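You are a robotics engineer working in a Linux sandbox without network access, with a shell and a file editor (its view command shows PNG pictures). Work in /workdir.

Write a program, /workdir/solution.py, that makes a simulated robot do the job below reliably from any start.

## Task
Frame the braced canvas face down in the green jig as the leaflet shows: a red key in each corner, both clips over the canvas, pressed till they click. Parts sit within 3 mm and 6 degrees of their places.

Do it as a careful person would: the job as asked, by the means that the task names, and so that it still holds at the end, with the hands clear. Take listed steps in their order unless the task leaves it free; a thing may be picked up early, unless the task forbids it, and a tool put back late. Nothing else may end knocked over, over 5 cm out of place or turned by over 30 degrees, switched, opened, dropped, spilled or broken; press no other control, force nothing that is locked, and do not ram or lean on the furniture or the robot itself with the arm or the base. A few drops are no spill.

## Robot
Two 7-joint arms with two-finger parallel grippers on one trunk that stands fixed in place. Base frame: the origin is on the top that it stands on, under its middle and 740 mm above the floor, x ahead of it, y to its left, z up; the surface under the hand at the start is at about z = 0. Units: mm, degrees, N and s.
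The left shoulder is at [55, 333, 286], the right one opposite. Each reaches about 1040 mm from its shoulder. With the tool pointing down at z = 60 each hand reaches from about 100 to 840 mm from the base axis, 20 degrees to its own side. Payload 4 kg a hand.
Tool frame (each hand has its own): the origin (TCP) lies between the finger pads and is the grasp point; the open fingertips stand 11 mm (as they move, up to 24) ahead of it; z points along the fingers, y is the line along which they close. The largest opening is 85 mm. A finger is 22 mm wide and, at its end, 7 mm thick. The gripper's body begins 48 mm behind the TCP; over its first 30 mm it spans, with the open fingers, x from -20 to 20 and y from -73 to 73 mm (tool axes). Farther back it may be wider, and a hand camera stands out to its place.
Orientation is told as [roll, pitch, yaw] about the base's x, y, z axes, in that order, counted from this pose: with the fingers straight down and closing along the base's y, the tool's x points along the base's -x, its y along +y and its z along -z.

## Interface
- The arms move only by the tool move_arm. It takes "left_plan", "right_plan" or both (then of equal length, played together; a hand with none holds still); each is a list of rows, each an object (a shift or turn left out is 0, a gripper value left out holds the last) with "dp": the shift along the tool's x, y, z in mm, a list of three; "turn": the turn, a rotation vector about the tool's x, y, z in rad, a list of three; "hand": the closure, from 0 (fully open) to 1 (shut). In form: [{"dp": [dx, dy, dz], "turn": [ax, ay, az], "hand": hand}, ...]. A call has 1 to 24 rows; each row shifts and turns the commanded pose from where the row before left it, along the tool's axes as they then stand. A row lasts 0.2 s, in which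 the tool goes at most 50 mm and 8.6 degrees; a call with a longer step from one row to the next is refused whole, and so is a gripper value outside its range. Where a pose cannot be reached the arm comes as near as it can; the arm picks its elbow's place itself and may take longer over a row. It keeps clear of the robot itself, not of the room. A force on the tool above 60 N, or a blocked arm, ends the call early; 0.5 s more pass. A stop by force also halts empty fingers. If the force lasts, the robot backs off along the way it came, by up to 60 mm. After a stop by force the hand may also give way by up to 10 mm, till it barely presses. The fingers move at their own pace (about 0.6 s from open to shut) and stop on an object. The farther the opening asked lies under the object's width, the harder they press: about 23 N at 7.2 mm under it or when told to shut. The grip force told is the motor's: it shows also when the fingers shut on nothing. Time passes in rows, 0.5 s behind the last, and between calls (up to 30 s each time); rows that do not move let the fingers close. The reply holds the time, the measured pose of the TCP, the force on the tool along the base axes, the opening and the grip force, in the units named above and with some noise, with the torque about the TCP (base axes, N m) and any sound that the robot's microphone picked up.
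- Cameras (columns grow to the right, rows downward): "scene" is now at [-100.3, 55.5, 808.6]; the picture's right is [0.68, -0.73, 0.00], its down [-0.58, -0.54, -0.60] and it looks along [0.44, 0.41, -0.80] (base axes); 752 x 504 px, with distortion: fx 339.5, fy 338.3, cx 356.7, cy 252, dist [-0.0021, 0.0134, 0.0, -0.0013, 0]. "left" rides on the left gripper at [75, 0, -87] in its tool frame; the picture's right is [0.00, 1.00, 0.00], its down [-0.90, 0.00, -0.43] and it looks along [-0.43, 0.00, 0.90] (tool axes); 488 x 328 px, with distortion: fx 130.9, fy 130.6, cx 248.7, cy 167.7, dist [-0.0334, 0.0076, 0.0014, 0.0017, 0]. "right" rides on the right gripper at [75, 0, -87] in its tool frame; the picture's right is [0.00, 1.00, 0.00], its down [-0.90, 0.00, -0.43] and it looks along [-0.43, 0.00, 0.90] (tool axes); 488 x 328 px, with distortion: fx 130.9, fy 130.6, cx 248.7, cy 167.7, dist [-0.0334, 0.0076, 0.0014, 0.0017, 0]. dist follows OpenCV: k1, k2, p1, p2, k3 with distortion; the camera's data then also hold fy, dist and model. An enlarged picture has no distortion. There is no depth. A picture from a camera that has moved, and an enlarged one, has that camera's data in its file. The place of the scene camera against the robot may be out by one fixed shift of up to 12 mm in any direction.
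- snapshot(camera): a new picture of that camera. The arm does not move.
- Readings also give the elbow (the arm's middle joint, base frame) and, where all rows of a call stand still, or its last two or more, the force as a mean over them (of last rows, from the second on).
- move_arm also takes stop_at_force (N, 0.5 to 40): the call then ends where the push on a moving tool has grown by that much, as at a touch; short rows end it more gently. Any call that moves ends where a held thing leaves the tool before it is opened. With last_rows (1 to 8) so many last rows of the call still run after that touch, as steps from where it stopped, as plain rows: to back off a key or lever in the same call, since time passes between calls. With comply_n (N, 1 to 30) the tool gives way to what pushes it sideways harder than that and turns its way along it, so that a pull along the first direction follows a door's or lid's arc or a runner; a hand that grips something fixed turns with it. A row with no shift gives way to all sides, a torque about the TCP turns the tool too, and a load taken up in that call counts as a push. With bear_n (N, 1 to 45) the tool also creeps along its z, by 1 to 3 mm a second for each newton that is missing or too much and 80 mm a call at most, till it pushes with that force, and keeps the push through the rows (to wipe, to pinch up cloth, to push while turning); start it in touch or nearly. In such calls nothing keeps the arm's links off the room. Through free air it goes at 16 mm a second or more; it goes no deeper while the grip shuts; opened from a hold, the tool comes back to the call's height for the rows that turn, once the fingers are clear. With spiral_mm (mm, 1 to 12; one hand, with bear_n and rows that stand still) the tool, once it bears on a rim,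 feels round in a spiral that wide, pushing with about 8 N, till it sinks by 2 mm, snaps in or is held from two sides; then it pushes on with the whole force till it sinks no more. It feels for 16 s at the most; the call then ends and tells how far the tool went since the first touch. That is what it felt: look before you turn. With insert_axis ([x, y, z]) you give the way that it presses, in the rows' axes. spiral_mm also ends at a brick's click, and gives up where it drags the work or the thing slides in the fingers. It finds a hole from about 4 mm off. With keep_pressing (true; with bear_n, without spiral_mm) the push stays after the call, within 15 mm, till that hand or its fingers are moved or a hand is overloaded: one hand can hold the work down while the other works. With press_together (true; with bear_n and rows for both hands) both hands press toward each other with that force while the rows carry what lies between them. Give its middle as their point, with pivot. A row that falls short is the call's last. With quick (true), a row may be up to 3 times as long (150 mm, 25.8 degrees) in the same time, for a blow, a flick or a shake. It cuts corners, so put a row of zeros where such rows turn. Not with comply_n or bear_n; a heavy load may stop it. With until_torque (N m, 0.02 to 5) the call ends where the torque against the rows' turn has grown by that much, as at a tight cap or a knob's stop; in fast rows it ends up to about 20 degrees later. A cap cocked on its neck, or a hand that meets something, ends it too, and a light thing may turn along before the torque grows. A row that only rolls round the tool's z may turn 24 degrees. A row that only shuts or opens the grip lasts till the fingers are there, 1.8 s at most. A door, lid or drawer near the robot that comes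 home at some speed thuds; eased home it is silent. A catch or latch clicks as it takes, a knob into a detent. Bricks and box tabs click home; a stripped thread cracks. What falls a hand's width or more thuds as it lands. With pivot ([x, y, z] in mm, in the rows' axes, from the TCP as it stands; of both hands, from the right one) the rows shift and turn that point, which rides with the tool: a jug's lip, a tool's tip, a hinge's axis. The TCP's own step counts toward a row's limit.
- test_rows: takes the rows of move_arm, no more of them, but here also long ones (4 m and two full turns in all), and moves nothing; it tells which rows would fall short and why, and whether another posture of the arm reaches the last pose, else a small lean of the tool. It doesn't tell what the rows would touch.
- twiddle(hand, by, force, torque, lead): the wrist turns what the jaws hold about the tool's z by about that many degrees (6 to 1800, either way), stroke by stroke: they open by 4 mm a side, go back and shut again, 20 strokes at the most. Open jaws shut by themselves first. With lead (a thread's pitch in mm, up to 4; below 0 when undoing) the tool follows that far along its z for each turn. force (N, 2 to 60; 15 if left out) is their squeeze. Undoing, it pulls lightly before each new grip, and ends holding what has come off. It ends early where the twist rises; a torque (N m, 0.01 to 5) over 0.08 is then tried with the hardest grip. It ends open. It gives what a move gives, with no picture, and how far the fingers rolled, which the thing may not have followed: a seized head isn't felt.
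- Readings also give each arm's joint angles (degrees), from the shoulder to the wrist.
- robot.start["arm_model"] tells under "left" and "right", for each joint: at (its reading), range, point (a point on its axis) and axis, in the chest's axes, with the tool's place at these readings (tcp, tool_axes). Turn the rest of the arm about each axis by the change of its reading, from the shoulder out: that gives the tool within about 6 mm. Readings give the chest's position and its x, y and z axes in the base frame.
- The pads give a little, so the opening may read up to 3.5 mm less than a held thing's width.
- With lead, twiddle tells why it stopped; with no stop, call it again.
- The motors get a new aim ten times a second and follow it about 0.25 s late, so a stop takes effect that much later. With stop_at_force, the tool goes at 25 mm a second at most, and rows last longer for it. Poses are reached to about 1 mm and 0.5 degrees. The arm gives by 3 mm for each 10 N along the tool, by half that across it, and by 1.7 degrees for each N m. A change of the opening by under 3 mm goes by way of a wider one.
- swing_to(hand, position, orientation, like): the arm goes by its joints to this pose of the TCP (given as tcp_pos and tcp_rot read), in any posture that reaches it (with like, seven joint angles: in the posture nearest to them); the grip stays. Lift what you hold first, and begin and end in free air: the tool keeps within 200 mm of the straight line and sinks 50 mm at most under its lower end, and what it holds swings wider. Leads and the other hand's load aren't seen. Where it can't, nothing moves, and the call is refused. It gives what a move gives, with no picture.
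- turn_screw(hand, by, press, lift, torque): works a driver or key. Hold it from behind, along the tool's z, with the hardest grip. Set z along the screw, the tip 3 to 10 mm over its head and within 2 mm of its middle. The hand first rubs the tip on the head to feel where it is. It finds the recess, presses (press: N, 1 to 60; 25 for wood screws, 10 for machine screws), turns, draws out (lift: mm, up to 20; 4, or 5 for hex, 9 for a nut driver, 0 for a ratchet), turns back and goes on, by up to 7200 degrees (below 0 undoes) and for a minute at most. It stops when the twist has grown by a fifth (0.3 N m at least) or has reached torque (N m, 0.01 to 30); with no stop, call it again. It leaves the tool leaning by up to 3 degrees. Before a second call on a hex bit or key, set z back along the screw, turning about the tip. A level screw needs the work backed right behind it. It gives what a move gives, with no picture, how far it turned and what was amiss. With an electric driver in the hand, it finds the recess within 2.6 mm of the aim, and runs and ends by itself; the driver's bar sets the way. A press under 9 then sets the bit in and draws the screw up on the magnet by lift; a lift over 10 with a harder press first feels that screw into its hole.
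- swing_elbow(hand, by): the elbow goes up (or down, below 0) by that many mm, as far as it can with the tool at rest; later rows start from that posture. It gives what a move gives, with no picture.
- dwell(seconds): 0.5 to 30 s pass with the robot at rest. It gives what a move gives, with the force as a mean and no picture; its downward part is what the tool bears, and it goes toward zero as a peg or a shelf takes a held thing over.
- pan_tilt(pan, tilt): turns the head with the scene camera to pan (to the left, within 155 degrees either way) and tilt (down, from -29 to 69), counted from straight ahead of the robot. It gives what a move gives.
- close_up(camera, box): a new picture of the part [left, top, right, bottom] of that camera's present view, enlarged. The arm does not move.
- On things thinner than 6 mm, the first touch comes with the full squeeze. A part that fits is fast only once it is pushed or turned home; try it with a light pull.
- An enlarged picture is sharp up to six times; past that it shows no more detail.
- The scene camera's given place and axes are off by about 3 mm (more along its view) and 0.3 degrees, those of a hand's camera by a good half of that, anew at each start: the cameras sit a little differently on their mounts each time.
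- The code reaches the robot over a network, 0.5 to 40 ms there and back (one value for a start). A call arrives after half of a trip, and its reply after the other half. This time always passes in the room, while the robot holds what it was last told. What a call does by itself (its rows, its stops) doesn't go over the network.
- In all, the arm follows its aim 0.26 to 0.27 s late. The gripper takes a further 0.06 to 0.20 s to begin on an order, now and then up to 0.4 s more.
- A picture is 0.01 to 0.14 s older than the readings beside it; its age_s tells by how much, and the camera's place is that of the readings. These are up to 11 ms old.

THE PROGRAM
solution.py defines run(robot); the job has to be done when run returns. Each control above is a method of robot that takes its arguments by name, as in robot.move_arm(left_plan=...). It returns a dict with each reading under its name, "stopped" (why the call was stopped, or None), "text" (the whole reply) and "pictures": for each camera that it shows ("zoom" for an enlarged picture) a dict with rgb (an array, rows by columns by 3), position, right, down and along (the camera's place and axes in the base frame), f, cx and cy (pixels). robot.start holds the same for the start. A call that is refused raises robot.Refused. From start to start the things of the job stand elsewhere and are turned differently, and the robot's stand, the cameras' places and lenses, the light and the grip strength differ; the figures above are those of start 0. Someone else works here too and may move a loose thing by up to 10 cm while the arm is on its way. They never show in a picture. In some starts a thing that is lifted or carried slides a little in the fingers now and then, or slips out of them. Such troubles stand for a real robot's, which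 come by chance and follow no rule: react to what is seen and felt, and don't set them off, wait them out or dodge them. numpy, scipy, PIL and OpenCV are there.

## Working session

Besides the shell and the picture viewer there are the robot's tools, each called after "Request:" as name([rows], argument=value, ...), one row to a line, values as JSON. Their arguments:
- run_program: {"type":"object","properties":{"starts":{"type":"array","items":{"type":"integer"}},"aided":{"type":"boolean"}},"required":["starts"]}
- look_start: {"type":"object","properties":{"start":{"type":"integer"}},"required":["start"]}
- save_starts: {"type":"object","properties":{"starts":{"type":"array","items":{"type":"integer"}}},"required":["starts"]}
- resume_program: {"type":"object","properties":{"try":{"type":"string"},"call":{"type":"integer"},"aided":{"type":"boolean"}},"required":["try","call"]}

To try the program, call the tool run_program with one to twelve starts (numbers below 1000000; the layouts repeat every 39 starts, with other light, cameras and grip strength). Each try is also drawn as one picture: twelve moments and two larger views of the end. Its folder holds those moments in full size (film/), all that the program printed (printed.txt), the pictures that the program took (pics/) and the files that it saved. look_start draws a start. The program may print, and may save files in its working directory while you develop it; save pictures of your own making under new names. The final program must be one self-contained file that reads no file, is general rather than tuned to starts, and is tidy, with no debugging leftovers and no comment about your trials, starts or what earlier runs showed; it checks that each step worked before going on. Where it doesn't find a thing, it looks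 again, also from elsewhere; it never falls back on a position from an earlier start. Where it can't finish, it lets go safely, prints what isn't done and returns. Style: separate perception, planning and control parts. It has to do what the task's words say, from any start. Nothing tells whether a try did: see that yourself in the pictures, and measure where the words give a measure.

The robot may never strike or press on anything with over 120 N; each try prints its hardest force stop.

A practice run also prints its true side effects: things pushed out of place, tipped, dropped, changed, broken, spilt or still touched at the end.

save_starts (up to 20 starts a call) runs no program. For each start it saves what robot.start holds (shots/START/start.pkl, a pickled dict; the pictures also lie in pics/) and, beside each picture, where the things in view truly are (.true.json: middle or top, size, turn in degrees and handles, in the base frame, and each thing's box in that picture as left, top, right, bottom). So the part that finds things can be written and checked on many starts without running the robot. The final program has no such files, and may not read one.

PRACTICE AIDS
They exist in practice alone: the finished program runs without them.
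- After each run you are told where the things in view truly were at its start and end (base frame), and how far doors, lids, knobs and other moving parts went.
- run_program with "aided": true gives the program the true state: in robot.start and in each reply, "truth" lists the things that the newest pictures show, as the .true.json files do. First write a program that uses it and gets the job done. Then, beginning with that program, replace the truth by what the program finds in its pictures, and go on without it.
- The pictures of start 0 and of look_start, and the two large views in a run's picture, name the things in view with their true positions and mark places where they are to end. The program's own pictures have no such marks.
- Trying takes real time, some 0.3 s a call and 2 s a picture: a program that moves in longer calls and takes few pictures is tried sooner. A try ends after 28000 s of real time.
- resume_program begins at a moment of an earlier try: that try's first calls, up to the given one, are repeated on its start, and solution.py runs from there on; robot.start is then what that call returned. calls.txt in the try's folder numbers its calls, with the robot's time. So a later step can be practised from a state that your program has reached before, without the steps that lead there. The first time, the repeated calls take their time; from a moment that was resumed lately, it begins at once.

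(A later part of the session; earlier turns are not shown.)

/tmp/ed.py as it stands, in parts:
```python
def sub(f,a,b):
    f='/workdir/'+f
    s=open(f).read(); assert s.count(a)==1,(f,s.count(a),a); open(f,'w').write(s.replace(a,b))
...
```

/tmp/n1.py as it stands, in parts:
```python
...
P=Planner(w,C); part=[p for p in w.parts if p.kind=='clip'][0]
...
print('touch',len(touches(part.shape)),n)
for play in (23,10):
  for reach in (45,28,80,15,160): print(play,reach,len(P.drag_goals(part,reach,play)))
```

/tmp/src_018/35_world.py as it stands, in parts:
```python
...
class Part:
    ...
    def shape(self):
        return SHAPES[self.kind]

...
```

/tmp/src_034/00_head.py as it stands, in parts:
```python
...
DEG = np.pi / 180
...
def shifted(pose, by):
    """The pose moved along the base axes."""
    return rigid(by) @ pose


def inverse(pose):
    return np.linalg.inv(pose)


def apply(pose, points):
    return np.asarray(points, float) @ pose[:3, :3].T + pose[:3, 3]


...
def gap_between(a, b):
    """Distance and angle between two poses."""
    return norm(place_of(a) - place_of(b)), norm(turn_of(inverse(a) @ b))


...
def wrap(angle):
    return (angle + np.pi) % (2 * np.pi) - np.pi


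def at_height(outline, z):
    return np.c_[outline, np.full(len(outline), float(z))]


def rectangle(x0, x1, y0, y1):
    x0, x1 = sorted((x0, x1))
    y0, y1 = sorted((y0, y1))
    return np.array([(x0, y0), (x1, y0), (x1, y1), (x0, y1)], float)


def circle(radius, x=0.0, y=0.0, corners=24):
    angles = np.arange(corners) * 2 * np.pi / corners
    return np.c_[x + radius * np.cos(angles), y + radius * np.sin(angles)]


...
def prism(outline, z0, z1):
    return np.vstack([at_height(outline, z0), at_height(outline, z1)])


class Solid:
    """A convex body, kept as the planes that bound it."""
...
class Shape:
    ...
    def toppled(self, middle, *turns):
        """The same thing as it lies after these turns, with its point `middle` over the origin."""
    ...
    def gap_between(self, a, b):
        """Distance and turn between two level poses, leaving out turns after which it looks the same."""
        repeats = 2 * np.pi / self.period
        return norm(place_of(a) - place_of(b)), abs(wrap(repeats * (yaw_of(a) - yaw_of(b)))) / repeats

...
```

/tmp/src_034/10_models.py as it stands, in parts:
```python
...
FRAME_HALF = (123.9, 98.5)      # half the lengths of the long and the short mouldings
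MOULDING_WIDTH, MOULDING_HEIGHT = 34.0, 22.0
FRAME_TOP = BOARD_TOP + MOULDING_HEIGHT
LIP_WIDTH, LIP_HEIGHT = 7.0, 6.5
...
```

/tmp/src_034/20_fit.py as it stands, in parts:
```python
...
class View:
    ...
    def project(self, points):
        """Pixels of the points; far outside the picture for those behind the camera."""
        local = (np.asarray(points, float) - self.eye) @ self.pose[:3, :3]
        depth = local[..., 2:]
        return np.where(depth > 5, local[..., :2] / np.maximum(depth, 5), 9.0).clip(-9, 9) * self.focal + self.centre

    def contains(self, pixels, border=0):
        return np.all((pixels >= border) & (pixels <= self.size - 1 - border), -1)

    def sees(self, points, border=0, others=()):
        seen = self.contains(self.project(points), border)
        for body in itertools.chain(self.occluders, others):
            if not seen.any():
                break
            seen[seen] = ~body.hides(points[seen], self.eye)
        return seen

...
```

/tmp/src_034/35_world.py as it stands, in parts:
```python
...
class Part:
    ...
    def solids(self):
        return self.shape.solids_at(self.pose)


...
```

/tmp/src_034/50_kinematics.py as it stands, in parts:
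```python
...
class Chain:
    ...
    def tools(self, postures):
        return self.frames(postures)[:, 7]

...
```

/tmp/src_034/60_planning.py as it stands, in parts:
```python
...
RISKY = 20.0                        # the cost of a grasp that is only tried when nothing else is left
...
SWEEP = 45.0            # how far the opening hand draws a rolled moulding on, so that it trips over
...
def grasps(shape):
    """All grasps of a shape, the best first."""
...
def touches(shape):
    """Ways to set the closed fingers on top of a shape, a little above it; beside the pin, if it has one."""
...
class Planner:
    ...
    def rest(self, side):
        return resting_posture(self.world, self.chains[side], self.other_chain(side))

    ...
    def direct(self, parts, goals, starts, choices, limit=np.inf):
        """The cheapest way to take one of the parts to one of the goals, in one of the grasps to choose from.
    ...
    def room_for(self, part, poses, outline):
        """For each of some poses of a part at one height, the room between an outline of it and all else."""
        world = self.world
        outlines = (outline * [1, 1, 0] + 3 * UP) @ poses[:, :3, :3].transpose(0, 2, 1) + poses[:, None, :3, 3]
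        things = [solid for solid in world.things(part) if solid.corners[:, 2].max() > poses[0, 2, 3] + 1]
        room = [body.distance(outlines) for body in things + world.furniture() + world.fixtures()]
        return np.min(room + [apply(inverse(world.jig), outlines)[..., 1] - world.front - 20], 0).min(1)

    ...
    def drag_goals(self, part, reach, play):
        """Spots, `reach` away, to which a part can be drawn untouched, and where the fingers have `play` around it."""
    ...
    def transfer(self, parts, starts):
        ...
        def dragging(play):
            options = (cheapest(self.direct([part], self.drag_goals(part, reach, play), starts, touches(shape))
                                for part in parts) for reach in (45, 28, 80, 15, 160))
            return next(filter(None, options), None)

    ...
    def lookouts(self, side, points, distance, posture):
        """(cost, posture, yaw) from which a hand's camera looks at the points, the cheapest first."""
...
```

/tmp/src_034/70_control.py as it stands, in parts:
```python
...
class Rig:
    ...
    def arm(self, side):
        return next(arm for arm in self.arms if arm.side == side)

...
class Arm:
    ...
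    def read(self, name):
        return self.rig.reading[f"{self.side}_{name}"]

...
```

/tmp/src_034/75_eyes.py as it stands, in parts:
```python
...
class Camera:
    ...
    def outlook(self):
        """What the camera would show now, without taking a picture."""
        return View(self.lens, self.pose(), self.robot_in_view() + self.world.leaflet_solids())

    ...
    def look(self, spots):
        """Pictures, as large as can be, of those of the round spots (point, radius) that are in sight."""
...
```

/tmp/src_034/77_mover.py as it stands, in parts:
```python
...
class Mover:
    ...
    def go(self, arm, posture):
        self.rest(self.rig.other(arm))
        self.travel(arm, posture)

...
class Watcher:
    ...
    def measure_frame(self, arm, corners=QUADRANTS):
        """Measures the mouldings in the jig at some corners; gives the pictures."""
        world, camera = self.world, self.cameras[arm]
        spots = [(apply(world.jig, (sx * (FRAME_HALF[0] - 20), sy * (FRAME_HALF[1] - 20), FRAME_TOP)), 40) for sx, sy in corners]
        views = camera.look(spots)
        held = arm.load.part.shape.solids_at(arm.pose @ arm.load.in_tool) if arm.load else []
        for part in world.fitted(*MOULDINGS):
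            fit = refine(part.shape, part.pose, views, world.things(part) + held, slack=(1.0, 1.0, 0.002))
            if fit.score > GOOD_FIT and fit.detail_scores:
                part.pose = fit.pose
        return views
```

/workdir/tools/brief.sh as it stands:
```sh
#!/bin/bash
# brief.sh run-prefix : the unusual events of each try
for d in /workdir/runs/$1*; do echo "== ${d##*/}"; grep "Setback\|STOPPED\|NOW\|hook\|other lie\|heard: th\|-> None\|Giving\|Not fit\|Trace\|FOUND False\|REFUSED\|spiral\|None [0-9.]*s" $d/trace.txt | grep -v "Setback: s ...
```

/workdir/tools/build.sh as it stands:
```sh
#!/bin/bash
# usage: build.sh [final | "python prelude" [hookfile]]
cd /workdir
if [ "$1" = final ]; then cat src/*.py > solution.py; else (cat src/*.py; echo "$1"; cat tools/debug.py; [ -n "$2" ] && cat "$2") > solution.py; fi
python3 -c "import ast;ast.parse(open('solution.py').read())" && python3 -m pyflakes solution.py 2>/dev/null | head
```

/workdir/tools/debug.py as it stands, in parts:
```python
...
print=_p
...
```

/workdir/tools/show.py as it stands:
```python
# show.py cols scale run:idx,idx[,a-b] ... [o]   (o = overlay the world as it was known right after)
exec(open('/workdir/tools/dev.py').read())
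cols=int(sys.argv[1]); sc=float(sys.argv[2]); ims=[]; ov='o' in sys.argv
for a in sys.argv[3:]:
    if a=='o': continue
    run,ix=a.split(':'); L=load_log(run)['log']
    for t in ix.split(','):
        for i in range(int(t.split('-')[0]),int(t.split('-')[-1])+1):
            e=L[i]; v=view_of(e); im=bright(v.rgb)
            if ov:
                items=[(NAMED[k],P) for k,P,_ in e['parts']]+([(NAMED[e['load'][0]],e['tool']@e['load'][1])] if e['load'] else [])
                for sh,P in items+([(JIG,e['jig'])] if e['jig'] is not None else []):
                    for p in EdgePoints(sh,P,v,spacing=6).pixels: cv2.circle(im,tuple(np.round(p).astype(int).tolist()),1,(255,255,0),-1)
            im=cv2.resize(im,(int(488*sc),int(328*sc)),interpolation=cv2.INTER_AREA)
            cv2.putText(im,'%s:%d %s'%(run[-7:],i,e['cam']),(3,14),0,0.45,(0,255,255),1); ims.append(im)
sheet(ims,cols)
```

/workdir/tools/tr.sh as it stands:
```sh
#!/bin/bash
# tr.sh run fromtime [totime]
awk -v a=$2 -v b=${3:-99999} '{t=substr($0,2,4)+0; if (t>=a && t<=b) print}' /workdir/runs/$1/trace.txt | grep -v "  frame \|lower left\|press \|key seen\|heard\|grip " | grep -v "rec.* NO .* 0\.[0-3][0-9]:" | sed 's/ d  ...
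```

```bash
cd /workdir; cat >> /tmp/n1.py <<'E'
print('---')
starts={s:(P.rest(s),0) for s in C}
for reach in (200,240,280):
    g=P.drag_goals(part,reach,10); print(reach,[(inverse(w.jig)@x.pose)[:2,3] for x in g]); t=P.direct([part],g,starts,touches(part.shape)); print(t and (t.side,t.cost))
for shift in at_height(circle(240,corners=16),0):
    way = np.array([shifted(part.pose, share * shift) for share in np.linspace(0, 1, 29)])
    room=P.room_for(part,way,part.shape.skin)
    if room.min()>-3: print((inverse(w.jig)[:3,:3]@shift).round(),room.round(1))
E
sed -i 's/^for play in (23,10):/for play in ():/' /tmp/n1.py; timeout 500 python3 /tmp/n1.py | tail -12; timeout 300 python3 tools/landings.py key list 1116 1125
```

```text
clip1 [ 34.31 169.77   0.  ] 132.41256912684284 leaf [-11.18 186.2    0.  ] 4.0788896355926765
room [1.33] leaflet dist 10.248462815830806
grasps 720 [0, np.int64(64), 0]
touch 648 [40, np.int64(408), 40]
---
200 [array([234.31, 170.48])]
('right', np.float64(2.5480424341527836))
240 [array([274.31, 170.62])]
('left', np.float64(2.610616707468333))
280 [array([314.31, 170.77])]
('left', np.float64(2.607109966914375))
[240.   1.   0.] [ 1.3  1.8  2.3  2.9  3.4  3.9  4.4  4.9  5.4  5.9  6.4  6.9  7.4  7.9  8.4  8.9  9.5 10.  10.5 11.  11.5 12.  13.8 17.5 21.2 29.4 37.9 43.5 45.6]
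1116 FAIL lay 4 key1 (3 176 0|-63 t0) ['NONE'] 26s
1125 FAIL lay 11 key (76 149 0|34 t0) ['NONE'] 13s
```

```bash
cd /workdir; sed -i 's/for reach in (45, 28, 80, 15, 160))/for reach in (45, 28, 80, 15, 160, 240))/' src/60_planning.py; timeout 300 python3 tools/landings.py key list 1116 1125; awk 'length>120' src/*.py | wc -l; awk 'length>120 {print FILENAME":"FNR": "$0}' src/*.py; python3 -m pyflakes --version; python3 -m vulture --version
```

```text
1116 FAIL lay 4 key1 (3 176 0|-63 t0) ['NONE'] 34s
1125 ok   lay 11 key (76 149 0|34 t0) ['drag240'] 6s
9
src/10_models.py:96:     return shape.toppled((0, LIP_WIDTH / 2, MOULDING_HEIGHT / 2), (0, 180, 0), (angle, 0, 0), (0, 0, 180 * (angle < -45)))
src/40_recognition.py:196:     known = [solid for part in world.parts if part is not itself and gap_between(part.pose, pose)[0] < 2.5 * shape.radius
src/60_planning.py:107:         tools[:, 2, 3] = np.interp(share[:, 0], (0, 1), heights) + (20 if gently else 350) * random.uniform(size=count) ** 3
src/60_planning.py:314:         bodies += [Solid(np.vstack([corners, corners - (0, SWEEP + 15, 0)])), Solid(prism(rectangle(-60, 60, -190, 0), 0, 1))]
src/60_planning.py:510:         safe, risky = ([grasp for grasp in grasps(shape) if (grasp.cost >= RISKY) == wanted] for wanted in (False, True))
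src/75_eyes.py:36:             if outlook.sees(core, 3).mean() > 0.15 and not any(view.contains(view.project(core)).all() for view in views):
src/75_eyes.py:51:         """Pictures, with so many pixels per mm, of those of the points which the camera sees well, and which these are."""
src/77_mover.py:201:             lookouts = [(posture, yaw) for _, posture, yaw in self.mover.planner.lookouts(arm.side, point, 205, arm.posture)
src/77_mover.py:338:         spots = [(apply(world.jig, (sx * (FRAME_HALF[0] - 20), sy * (FRAME_HALF[1] - 20), FRAME_TOP)), 40) for sx, sy in corners]
python3.13: No module named pyflakes
python3.13: No module named vulture
```

```bash
cd /workdir; cat /tmp/ed.py; python3 - <<'E'
exec(open('/tmp/ed.py').read())
sub('10_models','''    return shape.toppled((0, LIP_WIDTH / 2, MOULDING_HEIGHT / 2), (0, 180, 0), (angle, 0, 0), (0, 0, 180 * (angle < -45)))''',
'''    middle = (0, LIP_WIDTH / 2, MOULDING_HEIGHT / 2)
    return shape.toppled(middle, (0, 180, 0), (angle, 0, 0), (0, 0, 180 if angle < -45 else 0))''')
E
```

```text
def sub(f,a,b):
    f='/workdir/'+f
    s=open(f).read(); assert s.count(a)==1,(f,s.count(a),a); open(f,'w').write(s.replace(a,b))
def between(f,a,b,new):
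    f='/workdir/'+f
    s=open(f).read(); i=s.index(a); j=s.index(b,i+1) if b else len(s); open(f,'w').write(s[:i]+new+s[j:])Traceback (most recent call last):
  File "<stdin>", line 2, in <module>
  File "<string>", line 3, in sub
FileNotFoundError: [Errno 2] No such file or directory: '/workdir/10_models'
```

```bash
cd /workdir; python3 - <<'E'
exec(open('/tmp/ed.py').read())
sub('src/10_models.py','''    return shape.toppled((0, LIP_WIDTH / 2, MOULDING_HEIGHT / 2), (0, 180, 0), (angle, 0, 0), (0, 0, 180 * (angle < -45)))''',
'''    middle = (0, LIP_WIDTH / 2, MOULDING_HEIGHT / 2)
    return shape.toppled(middle, (0, 180, 0), (angle, 0, 0), (0, 0, 180 if angle < -45 else 0))''')
sub('src/40_recognition.py','''    known = [solid for part in world.parts if part is not itself and gap_between(part.pose, pose)[0] < 2.5 * shape.radius
             for solid in part.solids()]
''','''    near = [part for part in world.parts if gap_between(part.pose, pose)[0] < 2.5 * shape.radius]
    known = [solid for part in near if part is not itself for solid in part.solids()]
''')
sub('src/60_planning.py','''        tools[:, 2, 3] = np.interp(share[:, 0], (0, 1), heights) + (20 if gently else 350) * random.uniform(size=count) ** 3
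''','''        rise = (20 if gently else 350) * random.uniform(size=count) ** 3
        tools[:, 2, 3] = np.interp(share[:, 0], (0, 1), heights) + rise
''')
sub('src/60_planning.py','''        bodies += [Solid(np.vstack([corners, corners - (0, SWEEP + 15, 0)])), Solid(prism(rectangle(-60, 60, -190, 0), 0, 1))]
''','''        bodies += [Solid(np.vstack([corners, corners - (0, SWEEP + 15, 0)])),
                   Solid(prism(rectangle(-60, 60, -190, 0), 0, 1))]
''')
sub('src/60_planning.py','''        safe, risky = ([grasp for grasp in grasps(shape) if (grasp.cost >= RISKY) == wanted] for wanted in (False, True))
''','''        safe = [grasp for grasp in grasps(shape) if grasp.cost < RISKY]
        risky = grasps(shape)[len(safe):]
''')
sub('src/75_eyes.py','''            if outlook.sees(core, 3).mean() > 0.15 and not any(view.contains(view.project(core)).all() for view in views):
''','''            taken = any(view.contains(view.project(core)).all() for view in views)
            if not taken and outlook.sees(core, 3).mean() > 0.15:
''')
sub('src/75_eyes.py','''"""Pictures, with so many pixels per mm, of those of the points which the camera sees well, and which these are."""''',
'''"""Pictures, at `detail` pixels per mm, of those points that the camera sees well; and which these are."""''')
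sub('src/77_mover.py','''            lookouts = [(posture, yaw) for _, posture, yaw in self.mover.planner.lookouts(arm.side, point, 205, arm.posture)
                        if all(abs(wrap(yaw - used)) > 80 * DEG for used in yaws)]
            if not lookouts:
                break
            self.mover.go(arm, lookouts[0][0])
            yaws.append(lookouts[0][1])
''','''            lookouts = self.mover.planner.lookouts(arm.side, point, 205, arm.posture)
            fresh = [(posture, yaw) for _, posture, yaw in lookouts
                     if all(abs(wrap(yaw - used)) > 80 * DEG for used in yaws)]
            if not fresh:
                break
            posture, yaw = fresh[0]
            self.mover.go(arm, posture)
            yaws.append(yaw)
''')
sub('src/77_mover.py','''        spots = [(apply(world.jig, (sx * (FRAME_HALF[0] - 20), sy * (FRAME_HALF[1] - 20), FRAME_TOP)), 40) for sx, sy in corners]
        views = camera.look(spots)
''','''        mitres = apply(world.jig, at_height(np.multiply(corners, np.subtract(FRAME_HALF, 20)), FRAME_TOP))
        views = camera.look([(mitre, 40) for mitre in mitres])
''')
E
awk 'length>120' src/*.py | wc -l
cat > tools/unused.py <<'E'
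import ast,glob,re,collections
src=''.join(open(f).read() for f in sorted(glob.glob('/workdir/src/*.py'))); t=ast.parse(src)
defs=collections.Counter(); uses=collections.Counter()
for n in ast.walk(t):
    if isinstance(n,(ast.FunctionDef,ast.ClassDef)): defs[n.name]+=1
    elif isinstance(n,ast.Name): (defs if isinstance(n.ctx,ast.Store) else uses)[n.id]+=1
    elif isinstance(n,ast.Attribute): (defs if isinstance(n.ctx,ast.Store) else uses)[n.attr]+=1
    elif isinstance(n,ast.alias): defs[(n.asname or n.name)]+=1
print('unused',[d for d in defs if not uses[d] and not d.startswith('__')])
import builtins
for f in ast.walk(t):
    if isinstance(f,ast.FunctionDef):
        load={n.id for n in ast.walk(f) if isinstance(n,ast.Name) and isinstance(n.ctx,ast.Load)}
        st={n.id for n in ast.walk(f) if isinstance(n,ast.Name) and isinstance(n.ctx,ast.Store)}|{a.arg for a in f.args.args}
        u=st-load-{'_','self','cls'}
        if u: print(f.name,u)
allargs={a.arg for f in ast.walk(t) if isinstance(f,(ast.FunctionDef,ast.Lambda)) for a in f.args.args+([f.args.vararg] if f.args.vararg else [])+([f.args.kwarg] if f.args.kwarg else [])}
print('undefined',{n.id for n in ast.walk(t) if isinstance(n,ast.Name) and isinstance(n.ctx,ast.Load) and n.id not in defs and n.id not in allargs and not hasattr(builtins,n.id)})
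print('long functions',[(f.name,f.end_lineno-f.lineno) for f in ast.walk(t) if isinstance(f,ast.FunctionDef) and f.end_lineno-f.lineno>26])
E
python3 tools/unused.py
```

```text
0
unused ['_']
undefined {'refusal', 'trouble'}
long functions [('identify', 27), ('calibrate', 27), ('search', 27)]
```

```bash
cd /workdir; tools/build.sh "LIMIT=2000"; cp -r src /tmp/src_035
```

```text
(no output)
```

Request:
run_program(starts=[234,237,238,240,243,245,246,249,250,253])

```text
start 234: the program ran to its end; ended at 521 s after 369 calls; force stops 0; side effects: none; picture: runs/035_start234/film.png
truly, at the start (base frame, mm): long frame moulding middle [237.0, 597.0, 15.0], turned -11.0 degrees; butterfly key middle [481.0, 654.0, 8.0], turned 114.0 degrees; short frame moulding middle [171.0, 206.0, 11.0], turned 172.0 degrees; butterfly key middle [323.0, 882.0, 8.0], turned -179.0 degrees; long frame moulding middle [503.0, 825.0, 15.0], turned -118.0 degrees; butterfly key middle [522.0, 615.0, 8.0], turned 102.0 degrees; short frame moulding middle [312.0, 133.0, 11.0], turned 178.0 degrees; butterfly key middle [454.0, 591.0, 8.0], turned -89.0 degrees; braced canvas middle [307.0, -17.0, 8.0], turned 165.0 degrees; canvas clip middle [339.0, 763.0, 8.0], turned 146.0 degrees; canvas clip middle [128.0, 690.0, 8.0], turned 46.0 degrees; square pot rim middle [230.0, -163.0, 9.0], turned -90.0 degrees; grooved post middle [264.0, -269.0, 79.0], turned 180.0 degrees; grooved post middle [206.0, -269.0, 79.0], turned 180.0 degrees; picture frame leaflet middle [605.0, 367.0, 133.0], turned -88.0 degrees; grooved post middle [264.0, -327.0, 79.0], turned 180.0 degrees
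truly, at the end (base frame, mm): long frame moulding middle [217.0, 399.0, 27.0], turned -90.0 degrees; butterfly key middle [213.0, 507.0, 26.0], turned 45.0 degrees; short frame moulding middle [295.0, 297.0, 23.0], turned 0.0 degrees; butterfly key middle [377.0, 507.0, 26.0], turned 136.0 degrees; long frame moulding middle [374.0, 400.0, 27.0], turned 90.0 degrees; butterfly key middle [213.0, 293.0, 26.0], turned 137.0 degrees; short frame moulding middle [295.0, 504.0, 23.0], turned -180.0 degrees; butterfly key middle [377.0, 294.0, 26.0], turned -136.0 degrees; braced canvas middle [295.0, 400.0, 26.0], turned -90.0 degrees; canvas clip middle [228.0, 400.0, 42.0], turned -90.0 degrees; canvas clip middle [363.0, 400.0, 42.0], turned 90.0 degrees
[ 521|369] The frame is finished.
[ 521|369] END real 721 cpu 44 pics 149 fitted 11

start 237: the program ran to its end; ended at 551 s after 353 calls; force stops 0; side effects: none; picture: runs/035_start237/film.png
truly, at the start (base frame, mm): long frame moulding middle [302.0, 198.0, 15.0], turned -14.0 degrees; butterfly key middle [266.0, 489.0, 8.0], turned 46.0 degrees; short frame moulding middle [380.0, -176.0, 11.0], turned -178.0 degrees; long frame moulding middle [300.0, 283.0, 15.0], turned 0.0 degrees; butterfly key middle [135.0, 87.0, 8.0], turned 164.0 degrees; short frame moulding middle [321.0, -249.0, 11.0], turned -174.0 degrees; butterfly key middle [297.0, 408.0, 8.0], turned 65.0 degrees; braced canvas middle [326.0, -420.0, 8.0], turned 9.0 degrees; canvas clip middle [135.0, 341.0, 8.0], turned -154.0 degrees; canvas clip middle [377.0, 434.0, 8.0], turned 20.0 degrees; picture frame leaflet middle [605.0, -46.0, 133.0], turned -88.0 degrees
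truly, at the end (base frame, mm): long frame moulding middle [217.0, 0.0, 27.0], turned -90.0 degrees; butterfly key middle [376.0, 107.0, 26.0], turned -45.0 degrees; short frame moulding middle [295.0, -104.0, 23.0], turned 0.0 degrees; butterfly key middle [377.0, -108.0, 26.0], turned 45.0 degrees; long frame moulding middle [373.0, 0.0, 27.0], turned 90.0 degrees; butterfly key middle [213.0, -107.0, 26.0], turned 135.0 degrees; short frame moulding middle [294.0, 104.0, 23.0], turned 180.0 degrees; butterfly key middle [213.0, 107.0, 26.0], turned 49.0 degrees; braced canvas middle [294.0, 0.0, 26.0], turned 90.0 degrees; canvas clip middle [362.0, 0.0, 42.0], turned 90.0 degrees; canvas clip middle [228.0, 0.0, 42.0], turned -90.0 degrees
[ 551|353] The frame is finished.
[ 551|353] END real 736 cpu 68 pics 140 fitted 11

start 238: the program ran to its end; ended at 488 s after 340 calls; force stops 0; side effects: none; picture: runs/035_start238/film.png
truly, at the start (base frame, mm): long frame moulding middle [520.0, 351.0, 15.0], turned -65.0 degrees; butterfly key middle [474.0, 726.0, 8.0], turned -143.0 degrees; short frame moulding middle [138.0, 131.0, 11.0], turned -48.0 degrees; butterfly key middle [565.0, 477.0, 8.0], turned -41.0 degrees; long frame moulding middle [335.0, 579.0, 15.0], turned -123.0 degrees; butterfly key middle [619.0, 456.0, 8.0], turned -164.0 degrees; short frame moulding middle [155.0, 3.0, 11.0], turned 140.0 degrees; butterfly key middle [221.0, 430.0, 8.0], turned 171.0 degrees; braced canvas middle [125.0, -140.0, 8.0], turned -39.0 degrees; canvas clip middle [190.0, 336.0, 8.0], turned -42.0 degrees; canvas clip middle [722.0, 395.0, 8.0], turned -96.0 degrees; picture frame leaflet middle [558.0, 30.0, 133.0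], turned -131.0 degrees
truly, at the end (base frame, mm): long frame moulding middle [295.0, 272.0, 27.0], turned -135.0 degrees; butterfly key middle [332.0, 82.0, 26.0], turned -180.0 degrees; short frame moulding middle [423.0, 289.0, 23.0], turned 135.0 degrees; butterfly key middle [484.0, 233.0, 26.0], turned -88.0 degrees; long frame moulding middle [406.0, 160.0, 27.0], turned 45.0 degrees; butterfly key middle [368.0, 350.0, 26.0], turned 180.0 degrees; short frame moulding middle [277.0, 142.0, 23.0], turned -45.0 degrees; butterfly key middle [216.0, 198.0, 26.0], turned -90.0 degrees; braced canvas middle [350.0, 215.0, 26.0], turned 45.0 degrees; canvas clip middle [302.0, 264.0, 42.0], turned -136.0 degrees; canvas clip middle [398.0, 167.0, 42.0], turned 45.0 degrees
[ 488|340] The frame is finished.
[ 488|340] END real 697 cpu 49 pics 146 fitted 11

start 240: the program ran to its end; ended at 501 s after 336 calls; force stops 0; side effects: none; picture: runs/035_start240/film.png
truly, at the start (base frame, mm): long frame moulding middle [198.0, 559.0, 15.0], turned 176.0 degrees; butterfly key middle [295.0, 760.0, 8.0], turned -10.0 degrees; short frame moulding middle [177.0, 162.0, 11.0], turned 180.0 degrees; butterfly key middle [62.0, 703.0, 8.0], turned 158.0 degrees; long frame moulding middle [276.0, 677.0, 15.0], turned -16.0 degrees; butterfly key middle [48.0, 792.0, 8.0], turned -62.0 degrees; short frame moulding middle [275.0, 77.0, 11.0], turned 170.0 degrees; butterfly key middle [345.0, 795.0, 8.0], turned -134.0 degrees; braced canvas middle [265.0, -63.0, 8.0], turned -12.0 degrees; canvas clip middle [291.0, 829.0, 8.0], turned 26.0 degrees; canvas clip middle [10.0, 630.0, 8.0], turned -141.0 degrees; picture frame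 leaflet middle [542.0, 344.0, 133.0], turned -99.0 degrees; square pot rim middle [180.0, -213.0, 9.0], turned -90.0 degrees; grooved post middle [214.0, -319.0, 79.0], turned 180.0 degrees
truly, at the end (base frame, mm): long frame moulding middle [324.0, 350.0, 27.0], turned 90.0 degrees; butterfly key middle [327.0, 458.0, 26.0], turned -43.0 degrees; short frame moulding middle [245.0, 246.0, 23.0], turned 0.0 degrees; butterfly key middle [163.0, 243.0, 26.0], turned 135.0 degrees; long frame moulding middle [167.0, 351.0, 27.0], turned -90.0 degrees; butterfly key middle [163.0, 458.0, 26.0], turned -134.0 degrees; short frame moulding middle [244.0, 454.0, 23.0], turned 180.0 degrees; butterfly key middle [327.0, 243.0, 26.0], turned -135.0 degrees; braced canvas middle [244.0, 350.0, 26.0], turned 90.0 degrees; canvas clip middle [313.0, 350.0, 42.0], turned 90.0 degrees; canvas clip middle [178.0, 351.0, 42.0], turned -89.0 degrees
[ 501|336] The frame is finished.
[ 501|336] END real 672 cpu 43 pics 136 fitted 11

start 243: the program ran to its end; ended at 495 s after 356 calls; force stops 0; side effects: none; picture: runs/035_start243/film.png
truly, at the start (base frame, mm): long frame moulding middle [194.0, 81.0, 15.0], turned 7.0 degrees; butterfly key middle [404.0, 71.0, 8.0], turned 176.0 degrees; short frame moulding middle [306.0, -280.0, 11.0], turned -4.0 degrees; butterfly key middle [94.0, 181.0, 8.0], turned 6.0 degrees; long frame moulding middle [282.0, 167.0, 15.0], turned -1.0 degrees; butterfly key middle [455.0, 253.0, 8.0], turned 57.0 degrees; short frame moulding middle [266.0, -382.0, 11.0], turned -180.0 degrees; butterfly key middle [415.0, 309.0, 8.0], turned 83.0 degrees; braced canvas middle [293.0, -506.0, 8.0],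 turned 173.0 degrees; canvas clip middle [-9.0, 137.0, 8.0], turned 88.0 degrees; canvas clip middle [241.0, 268.0, 8.0], turned -54.0 degrees; picture frame leaflet middle [565.0, -26.0, 133.0], turned -89.0 degrees
truly, at the end (base frame, mm): long frame moulding middle [373.0, -101.0, 27.0], turned 90.0 degrees; butterfly key middle [213.0, 7.0, 26.0], turned -136.0 degrees; short frame moulding middle [295.0, -205.0, 23.0], turned 0.0 degrees; long frame moulding middle [216.0, -100.0, 27.0], turned -90.0 degrees; butterfly key middle [213.0, -208.0, 26.0], turned -44.0 degrees; short frame moulding middle [295.0, 4.0, 23.0], turned 180.0 degrees; butterfly key middle [377.0, -208.0, 26.0], turned 45.0 degrees; braced canvas middle [294.0, -101.0, 26.0], turned -90.0 degrees; canvas clip middle [362.0, -101.0, 42.0], turned 90.0 degrees
[ 495|356] The frame is finished.
[ 495|356] END real 701 cpu 66 pics 161 fitted 11

start 245: the program ran to its end; ended at 440 s after 318 calls; force stops 0; side effects: none; picture: runs/035_start245/film.png
truly, at the start (base frame, mm): long frame moulding middle [301.0, 105.0, 15.0], turned 173.0 degrees; butterfly key middle [214.0, 377.0, 8.0], turned -57.0 degrees; short frame moulding middle [267.0, -277.0, 11.0], turned 179.0 degrees; butterfly key middle [96.0, 128.0, 8.0], turned 114.0 degrees; long frame moulding middle [324.0, 231.0, 15.0], turned -12.0 degrees; butterfly key middle [440.0, -10.0, 8.0], turned -115.0 degrees; short frame moulding middle [265.0, -345.0, 11.0], turned -180.0 degrees; butterfly key middle [352.0, 330.0, 8.0], turned 131.0 degrees; braced canvas middle [325.0, -510.0, 8.0], turned 173.0 degrees; canvas clip middle [259.0, 434.0, 8.0], turned -72.0 degrees; canvas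 clip middle [161.0, 343.0, 8.0], turned 135.0 degrees; picture frame leaflet middle [579.0, 5.0, 133.0], turned -95.0 degrees
truly, at the end (base frame, mm): long frame moulding middle [374.0, -101.0, 27.0], turned 90.0 degrees; butterfly key middle [214.0, -207.0, 26.0], turned -47.0 degrees; short frame moulding middle [296.0, -205.0, 23.0], turned 0.0 degrees; butterfly key middle [214.0, 8.0, 26.0], turned 43.0 degrees; long frame moulding middle [217.0, -99.0, 27.0], turned -90.0 degrees; butterfly key middle [377.0, -208.0, 26.0], turned -135.0 degrees; short frame moulding middle [295.0, 4.0, 23.0], turned 180.0 degrees; butterfly key middle [377.0, 7.0, 26.0], turned 135.0 degrees; braced canvas middle [296.0, -101.0, 26.0], turned -90.0 degrees; canvas clip middle [228.0, -99.0, 42.0], turned -91.0 degrees; canvas clip middle [363.0, -101.0, 42.0], turned 90.0 degrees
[ 440|318] The frame is finished.
[ 440|318] END real 624 cpu 34 pics 125 fitted 11

start 246: the program ran to its end; ended at 431 s after 325 calls; force stops 0; side effects: none; picture: runs/035_start246/film.png
truly, at the start (base frame, mm): long frame moulding middle [224.0, 491.0, 15.0], turned -4.0 degrees; butterfly key middle [165.0, 741.0, 8.0], turned 165.0 degrees; short frame moulding middle [288.0, 86.0, 11.0], turned -178.0 degrees; butterfly key middle [115.0, 759.0, 8.0], turned -19.0 degrees; long frame moulding middle [297.0, 597.0, 15.0], turned -5.0 degrees; butterfly key middle [439.0, 679.0, 8.0], turned -139.0 degrees; short frame moulding middle [275.0, 17.0, 11.0], turned -180.0 degrees; butterfly key middle [55.0, 648.0, 8.0], turned 94.0 degrees; braced canvas middle [217.0, -110.0, 8.0], turned 88.0 degrees; canvas clip middle [431.0, 728.0, 8.0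], turned 87.0 degrees; canvas clip middle [342.0, 800.0, 8.0], turned 136.0 degrees; square pot rim middle [230.0, -263.0, 9.0], turned -90.0 degrees; grooved post middle [264.0, -369.0, 79.0], turned 180.0 degrees
truly, at the end (base frame, mm): long frame moulding middle [216.0, 299.0, 27.0], turned -90.0 degrees; butterfly key middle [377.0, 193.0, 26.0], turned 42.0 degrees; short frame moulding middle [296.0, 404.0, 23.0], turned 180.0 degrees; butterfly key middle [213.0, 191.0, 26.0], turned 135.0 degrees; long frame moulding middle [374.0, 300.0, 27.0], turned 90.0 degrees; butterfly key middle [377.0, 407.0, 26.0], turned 135.0 degrees; short frame moulding middle [294.0, 196.0, 23.0], turned 0.0 degrees; butterfly key middle [213.0, 407.0, 26.0], turned 43.0 degrees; braced canvas middle [295.0, 299.0, 26.0], turned 90.0 degrees; canvas clip middle [227.0, 299.0, 42.0], turned -92.0 degrees; canvas clip middle [363.0, 300.0, 42.0], turned 90.0 degrees
[ 431|325] The frame is finished.
[ 431|325] END real 626 cpu 54 pics 142 fitted 11

start 249: the program ran to its end; ended at 475 s after 346 calls; force stops 0; side effects: none; picture: runs/035_start249/film.png
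truly, at the start (base frame, mm): long frame moulding middle [195.0, 518.0, 15.0], turned -4.0 degrees; butterfly key middle [147.0, 613.0, 8.0], turned 49.0 degrees; short frame moulding middle [100.0, 110.0, 11.0], turned -9.0 degrees; butterfly key middle [307.0, 818.0, 8.0], turned 61.0 degrees; long frame moulding middle [300.0, 583.0, 15.0], turned 0.0 degrees; butterfly key middle [67.0, 700.0, 8.0], turned 87.0 degrees; short frame moulding middle [177.0, 20.0, 11.0], turned 3.0 degrees; butterfly key middle [466.0, 681.0, 8.0], turned 39.0 degrees; braced canvas middle [203.0, -98.0, 8.0], turned 10.0 degrees; canvas clip middle [66.0, 627.0, 8.0], turned 130.0 degrees; canvas clip middle [289.0, 734.0, 8.0], turned -12.0 degrees; picture frame leaflet middle [536.0, 219.0, 133.0], turned -97.0 degrees
truly, at the end (base frame, mm): long frame moulding middle [216.0, 299.0, 27.0], turned -90.0 degrees; butterfly key middle [377.0, 192.0, 26.0], turned -139.0 degrees; short frame moulding middle [295.0, 403.0, 23.0], turned -180.0 degrees; butterfly key middle [213.0, 192.0, 26.0], turned 135.0 degrees; long frame moulding middle [374.0, 299.0, 27.0], turned 90.0 degrees; butterfly key middle [213.0, 406.0, 26.0], turned 44.0 degrees; short frame moulding middle [295.0, 196.0, 23.0], turned 0.0 degrees; butterfly key middle [377.0, 407.0, 26.0], turned -45.0 degrees; braced canvas middle [294.0, 299.0, 26.0], turned 90.0 degrees; canvas clip middle [363.0, 299.0, 42.0], turned 89.0 degrees; canvas clip middle [227.0, 299.0, 42.0], turned -89.0 degrees
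[ 475|346] The frame is finished.
[ 475|346] END real 684 cpu 56 pics 152 fitted 11

start 250: the program ran to its end; ended at 401 s after 298 calls; force stops 0; side effects: none; picture: runs/035_start250/film.png
truly, at the start (base frame, mm): long frame moulding middle [314.0, 601.0, 15.0], turned -6.0 degrees; butterfly key middle [160.0, 614.0, 8.0], turned 101.0 degrees; short frame moulding middle [314.0, 219.0, 11.0], turned -10.0 degrees; butterfly key middle [82.0, 736.0, 8.0], turned 155.0 degrees; long frame moulding middle [348.0, 711.0, 15.0], turned 17.0 degrees; butterfly key middle [155.0, 676.0, 8.0], turned -132.0 degrees; short frame moulding middle [385.0, 125.0, 11.0], turned -177.0 degrees; butterfly key middle [65.0, 455.0, 8.0], turned 59.0 degrees; braced canvas middle [217.0, -9.0, 8.0], turned 6.0 degrees; canvas clip middle [521.0, 706.0, 8.0], turned -61.0 degrees; canvas clip middle [130.0, 884.0, 8.0], turned 129.0 degrees; square pot rim middle [230.0, -163.0, 9.0], turned -90.0 degrees; grooved post middle [264.0, -269.0, 79.0], turned 180.0 degrees; grooved post middle [206.0, -269.0, 79.0], turned 180.0 degrees; grooved post middle [264.0, -327.0, 79.0], turned 180.0 degrees; grooved post middle [206.0, -327.0, 79.0], turned 180.0 degrees
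truly, at the end (base frame, mm): long frame moulding middle [216.0, 399.0, 27.0], turned -90.0 degrees; butterfly key middle [213.0, 506.0, 26.0], turned -135.0 degrees; short frame moulding middle [295.0, 295.0, 23.0], turned 0.0 degrees; butterfly key middle [377.0, 292.0, 26.0], turned 45.0 degrees; long frame moulding middle [374.0, 400.0, 27.0], turned 90.0 degrees; butterfly key middle [376.0, 507.0, 26.0], turned 135.0 degrees; short frame moulding middle [295.0, 504.0, 23.0], turned -180.0 degrees; butterfly key middle [213.0, 292.0, 26.0], turned -44.0 degrees; braced canvas middle [295.0, 399.0, 26.0], turned 90.0 degrees; canvas clip middle [227.0, 399.0, 42.0], turned -90.0 degrees; canvas clip middle [363.0, 400.0, 42.0], turned 90.0 degrees
[ 401|298] The frame is finished.
[ 401|298] END real 558 cpu 33 pics 121 fitted 11

start 253: the program ran to its end; ended at 523 s after 360 calls; force stops 0; side effects: none; picture: runs/035_start253/film.png
truly, at the start (base frame, mm): long frame moulding middle [295.0, 111.0, 15.0], turned 1.0 degrees; butterfly key middle [280.0, 60.0, 8.0], turned -148.0 degrees; short frame moulding middle [385.0, -312.0, 11.0], turned 179.0 degrees; butterfly key middle [68.0, 179.0, 8.0], turned -111.0 degrees; long frame moulding middle [244.0, 186.0, 15.0], turned -3.0 degrees; butterfly key middle [193.0, 400.0, 8.0], turned 157.0 degrees; short frame moulding middle [326.0, -381.0, 11.0], turned 180.0 degrees; butterfly key middle [176.0, 267.0, 8.0], turned -178.0 degrees; braced canvas middle [307.0, -507.0, 8.0], turned 170.0 degrees; canvas clip middle [117.0, -14.0, 8.0], turned 62.0 degrees; canvas clip middle [461.0, 306.0, 8.0], turned -33.0 degrees; picture frame leaflet middle [609.0, -30.0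, 133.0], turned -88.0 degrees
truly, at the end (base frame, mm): long frame moulding middle [216.0, -100.0, 27.0], turned -90.0 degrees; butterfly key middle [213.0, -208.0, 26.0], turned 134.0 degrees; short frame moulding middle [295.0, 4.0, 23.0], turned 180.0 degrees; long frame moulding middle [374.0, -101.0, 27.0], turned 90.0 degrees; butterfly key middle [377.0, -208.0, 26.0], turned 45.0 degrees; short frame moulding middle [295.0, -204.0, 23.0], turned 0.0 degrees; braced canvas middle [295.0, -100.0, 26.0], turned -90.0 degrees; canvas clip middle [363.0, -100.0, 42.0], turned 89.0 degrees; canvas clip middle [227.0, -100.0, 42.0], turned -90.0 degrees
[ 523|360] The frame is finished.
[ 523|360] END real 703 cpu 58 pics 149 fitted 11
```

```bash
cd /workdir; tools/brief.sh 035; ls runs/035_start243 runs/035_start243/film | head -30; ls runs/035_start243/pics | tail -4; for s in 243 253; do tools/tr.sh 035_start$s 0 | tail -12 | cut -c1-140; done
```

```text
== 035_start234
[ 280|194] Setback: a key did not go into its place
[ 288|201] Setback: a key did not go into its place
[ 358|251] PLAN key left (522 614 0|-77.9) -> None (364 96 0|-89.8) lean 12 gc 3.2
== 035_start237
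[ 138|107] PLAN short m left (380 -172 0|-178.0) -> None (123 -144 0|134.9) lean 0 gc 5.0
[ 284|204] PLAN key left (59 405 0|46.1) -> None (219 405 0|46.1) lean 60 gc 5.0
[ 318|210] PLAN key left (59 405 0|46.4) -> None (219 405 0|46.4) lean 60 gc 5.0
[ 388|234] Setback: a key is not where it was seen
[ 480|308] PLAN clip left (129 352 0|-155.5) -> None (123 -104 0|134.9) lean -36 gc 8.5
== 035_start238
[  92| 77] Setback: the fingers came down on something at a long m
[  95| 82] Setback: a long m is not where it was seen
== 035_start240
[ 317|216] PLAN key left (61 703 0|-23.4) -> None (429 9 0|-90.0) lean 0 gc 0.0
== 035_start243
[  96| 70] FOUND False 10 cpu 21
[ 108| 80] Setback: the fingers closed to 0 mm at a long m
[ 111| 85] Setback: a long m is not where it was seen
== 035_start245
[ 258|197] PLAN key right (212 375 0|-56.7) -> None (402 116 0|-89.8) lean 0 gc 0.0
== 035_start246
[ 354|269] Setback: the fingers closed to 0 mm at a clip
[ 358|272] Setback: a clip is not where it was seen
== 035_start249
[ 150|119] PLAN short m right (99 105 0|-8.7) -> None (358 -0 0|-45.1) lean 0 gc 0.0
[ 172|132] PLAN short m right (99 105 0|-8.7) -> None (358 -0 0|-45.1) lean 0 gc 0.0
[ 218|159] STOPPED move_arm stopped in row 6 (left hand): the held thing left the tool [array([357.7,   0.8, 110.6])]
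== 035_start250
== 035_start253
[  77| 60] Setback: the fingers came down on something at a long m
[  80| 65] Setback: a long m is not where it was seen
[ 300|214] PLAN key right (192 400 0|-23.3) -> None (403 91 0|-45.1) lean -24 gc 4.5
[ 358|247] PLAN key right (280 59 0|32.7) -> None (363 92 0|44.9) lean 36 gc 8.2
runs/035_start243:
calls.txt
film
film.png
log.pkl
pics
printed.txt
solution.py
trace.txt

runs/035_start243/film:
00_0s.png
01_35s.png
02_60s.png
03_87s.png
04_114s.png
05_143s.png
06_183s.png
07_221s.png
08_275s.png
09_343s.png
10_403s.png
11_495s.png
393_zoom.json
393_zoom.png
394_zoom.json
394_zoom.png
[ 485|345] FITTED key 2 (0.4 -0.0 0.0|-180.0) 150
[ 485|346] FITTED key 0 (0.2 1.1 0.0|-0.1) 151
[ 485|347] FITTED key 3 (0.8 -0.2 0.0|0.0) 152
[ 485|348] FITTED key 1 (1.3 0.2 0.0|-0.1) 153
[ 485|353]   rec canvas OK (294.0 -101.3 18.1|89.9) 0.87:0.84 0.87 0.78 0.81  154..158
[ 485|353] FITTED canvas 0 (1.4 -0.9 0.0|-179.9) 158
[ 485|354]   rec clip OK (215.4 -100.6 34.0|-90.2) 0.82:0.82  [159]
[ 485|354] FITTED clip 0 (1.0 -1.1 0.0|0.0) 159
[ 485|355]   rec clip OK (374.4 -101.2 34.0|90.0) 0.76:0.76  [160]
[ 485|355] FITTED clip 1 (-1.0 -0.9 0.0|0.2) 160
[ 495|356] The frame is finished.
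[ 495|356] END real 701 cpu 66 pics 161 fitted 11
[ 516|348] FITTED key 1 (0.4 0.5 0.0|-0.0) 138
[ 516|349] FITTED key 2 (-0.1 -0.3 0.0|-180.0) 139
[ 516|350] FITTED key 0 (0.5 0.6 0.0|-0.1) 140
[ 516|351] FITTED key 3 (-0.2 -1.3 0.0|-0.0) 141
[ 516|356]   rec canvas OK (294.8 -99.7 18.5|89.8) 0.92:0.89 0.88 0.92 0.90  142..146
[ 516|356] FITTED canvas 0 (-0.2 -0.2 0.0|179.9) 146
[ 516|357]   rec clip OK (374.3 -100.7 34.0|89.1) 0.82:0.82  [147]
[ 516|357] FITTED clip 1 (-0.7 -0.8 0.0|-0.8) 147
[ 516|358]   rec clip OK (215.6 -100.0 34.0|-90.5) 0.82:0.82  [148]
[ 516|358] FITTED clip 0 (0.3 -1.0 0.0|-0.4) 148
[ 523|360] The frame is finished.
[ 523|360] END real 703 cpu 58 pics 149 fitted 11
```

```bash
cd /workdir; python3 tools/show.py 4 0.6 035_start243:150-153,159,160 035_start253:138-141,147,148; tools/tr.sh 035_start234 265 330 | cut -c1-170; tools/tr.sh 035_start237 280 400 | cut -c1-170
```

```text
[ 272|188]   inhand key 0.84:0.84 (-2.0 0.1 3.4|0.2 0.1 -0.2) [91]
[ 280|194] Setback: a key did not go into its place
[ 280|196]   inhand key 0.84:0.84 (0.2 0.2 0.4|0.1 -0.1 -0.1) [93]
[ 288|201] Setback: a key did not go into its place
[ 290|203]   inhand key 0.87:0.87 (-0.1 -0.0 -0.6|0.0 0.1 -0.0) [95]
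[ 299|207] PLAN key left (403.0 616.1 0.0|-44.8) -> 1 (377.3 507.2 18.5|-44.8) lean 0 gc 0.0 open 40 cost 0.5 0.4s
[ 302|210]   rec key OK (403.8 617.1 0.0|-44.8) 0.82:0.82  [96]
[ 310|216]   inhand key 0.77:0.77 (0.2 0.1 0.2|0.0 -0.0 0.0) [97]
[ 325|228] FITTED key 1 (0.3 0.6 0.0|0.1) 99
[ 325|228] PLAN key left (481.9 657.9 0.0|-66.7) -> 2 (213.5 505.9 18.5|-134.9) lean 12 gc 0.7 open 40 cost 3.1 0.3s
[ 329|231]   rec key OK (522.5 614.7 0.0|-77.9) 0.76:0.76  [100]
[ 329|232]   rec key OK (480.9 653.4 0.0|-65.7) 0.84:0.84  [101]
[ 284|204] FITTED key 3 (-0.4 -0.9 0.0|0.1) 81
[ 284|204] PLAN key left (59.7 405.8 0.0|46.1) -> None (219.7 405.8 0.0|46.1) lean 60 gc 5.0 open 0 cost 8.0 11.5s
[ 307|206] see [ 59.7 405.8  15. ] 1 None 82
[ 307|206]   route 3 0.1s
[ 318|209] see [ 59.7 405.8  15. ] 1 left 82
[ 318|210]   rec key OK (59.7 405.5 0.0|46.4) 0.73:0.73 alt 0.57 0.22 [82]
[ 318|210] PLAN key left (59.7 405.5 0.0|46.4) -> None (219.7 405.5 0.0|46.4) lean 60 gc 5.0 open 0 cost 7.8 11.4s
[ 318|210]   route 3 0.1s
[ 352|218]   dragged to (219.7 405.5 0.0|46.4)
[ 352|218] PLAN key right (219.7 405.5 0.0|46.4) -> 0 (376.4 -108.3 18.5|44.9) lean 12 gc 0.7 open 40 cost 5.0 0.2s
[ 382|231] mount (-1.8 1.9 4.7|0.2 -0.0 0.0) score 0.86 jig (295.0 0.0 0.0|-90.1) 84..90
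[ 382|231] PLAN key right (219.7 405.5 0.0|46.4) -> 0 (376.4 -108.3 18.5|44.9) lean 12 gc 0.7 open 40 cost 4.0 0.1s
[ 388|234] Setback: a key is not where it was seen
[ 388|237]   rec key OK (166.6 402.5 0.0|53.7) 0.81:0.81  [94]
[ 388|237] PLAN key right (166.6 402.5 0.0|53.7) -> 0 (376.4 -108.3 18.5|44.9) lean 12 gc 0.7 open 40 cost 2.3 0.1s
[ 390|239]   rec key OK (166.3 402.6 0.0|53.4) 0.81:0.81  [95]
```

View /workdir/view/a.png

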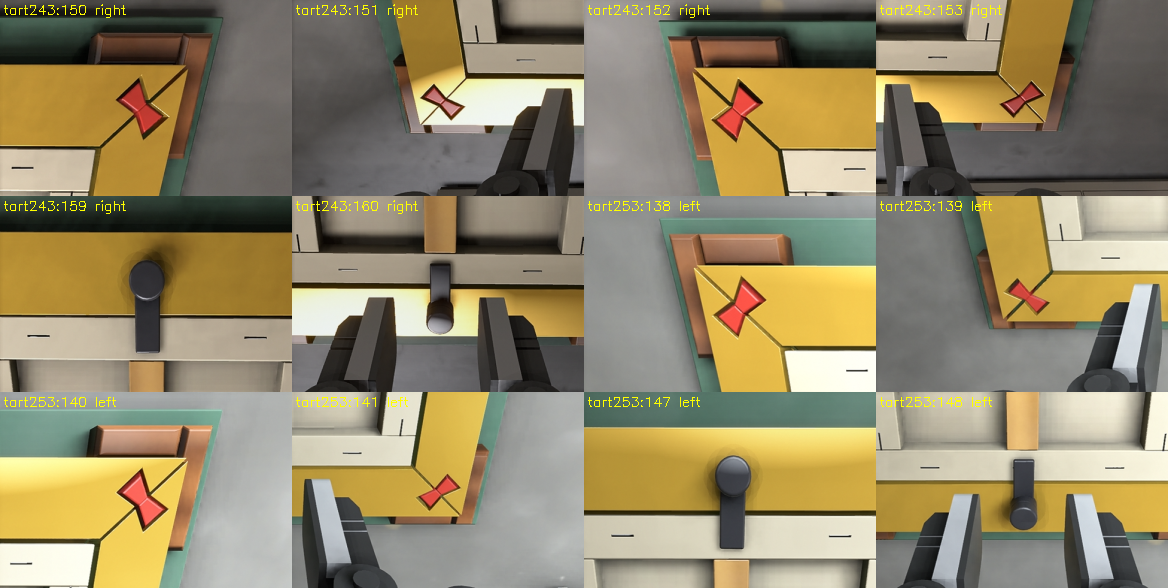

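```bash
cd /workdir; sed -n '/^\[ 2[5-9][0-9]|/p' runs/035_start234/trace.txt | cut -c1-200; cat runs/035_start237/trace.txt | sed -n '/^\[ 3[1-8][0-9]|/p' | cut -c1-200
```

```text
[ 253|177]   press 0.2 F [-1.5 -1.5  0.2]
[ 255|179]   key seen True [89]
[ 255|179] FITTED key 0 (-0.5 -0.9 0.0|0.1) 89
[ 255|179] PLAN key left (322.7 881.8 0.0|1.2) -> 1 (376.6 507.4 18.5|-44.8) lean 12 gc 0.7 open 40 cost 2.1 0.4s
[ 262|182]   rec key OK (322.6 882.2 0.0|1.5) d (-0.2 0.4 0.0|0.3) 0.84:0.84  [90]
[ 267|185]   grip 21.9 F 40 err [-1.2  1.7 -0.1]
[ 272|188]   inhand key 0.84:0.84 (-2.0 0.1 3.4|0.2 0.1 -0.2) [91]
[ 272|189]   frame (0.5 -0.9 0.0|-0.0) (0.4 -0.9 0.0|-0.3) (0.7 0.4 0.0|0.2) (-0.6 0.8 0.0|0.1) [92]
[ 278|193]   lower left 4.5 part-seat (0.5 0.3 4.5|0.2 0.3 -0.0) F [ 0.1 -0.1  1.1]
[ 280|194] Setback: a key did not go into its place
[ 280|196]   inhand key 0.84:0.84 (0.2 0.2 0.4|0.1 -0.1 -0.1) [93]
[ 280|197]   frame (0.6 -1.1 0.0|-0.1) (0.4 -0.9 0.0|-0.3) (0.3 0.3 0.0|0.2) (-0.6 0.8 0.0|0.1) [94]
[ 286|200]   lower left 4.5 part-seat (0.2 0.2 4.5|0.0 0.2 -0.1) F [-0.3 -0.2  1.4]
[ 288|201] Setback: a key did not go into its place
[ 290|203]   inhand key 0.87:0.87 (-0.1 -0.0 -0.6|0.0 0.1 -0.0) [95]
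[ 296|205]   lower left -3.4 part-seat (-0.3 -0.3 -3.4|-0.1 0.3 -0.1) F [-0.3 -1.   0.1]
[ 299|207] PLAN key left (403.0 616.1 0.0|-44.8) -> 1 (377.3 507.2 18.5|-44.8) lean 0 gc 0.0 open 40 cost 0.5 0.4s
[ 318|209] see [ 59.7 405.8  15. ] 1 left 82
[ 318|210]   rec key OK (59.7 405.5 0.0|46.4) d (-0.3 -0.2 0.0|0.3) 0.73:0.73 alt 0.57 0.22 [82]
[ 318|210] PLAN key left (59.7 405.5 0.0|46.4) -> None (219.7 405.5 0.0|46.4) lean 60 gc 5.0 open 0 cost 7.8 11.4s
[ 318|210]   route 3 0.1s
[ 352|218]   dragged to (219.7 405.5 0.0|46.4)
[ 352|218] PLAN key right (219.7 405.5 0.0|46.4) -> 0 (376.4 -108.3 18.5|44.9) lean 12 gc 0.7 open 40 cost 5.0 0.2s
[ 382|231] mount (-1.8 1.9 4.7|0.2 -0.0 0.0) score 0.86 jig (295.0 0.0 0.0|-90.1) 84..90
[ 382|231] PLAN key right (219.7 405.5 0.0|46.4) -> 0 (376.4 -108.3 18.5|44.9) lean 12 gc 0.7 open 40 cost 4.0 0.1s
[ 388|234]   rec key NO (219.7 405.5 0.0|46.4) d (0.0 -0.0 0.0|-0.0) 0.00:0.00 alt 0.00 0.00 [91]
[ 388|234] Setback: a key is not where it was seen
[ 388|237]   rec key OK (166.6 402.5 0.0|53.7) d (0.1 0.1 0.0|-0.4) 0.81:0.81  [94]
[ 388|237] PLAN key right (166.6 402.5 0.0|53.7) -> 0 (376.4 -108.3 18.5|44.9) lean 12 gc 0.7 open 40 cost 2.3 0.1s
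```

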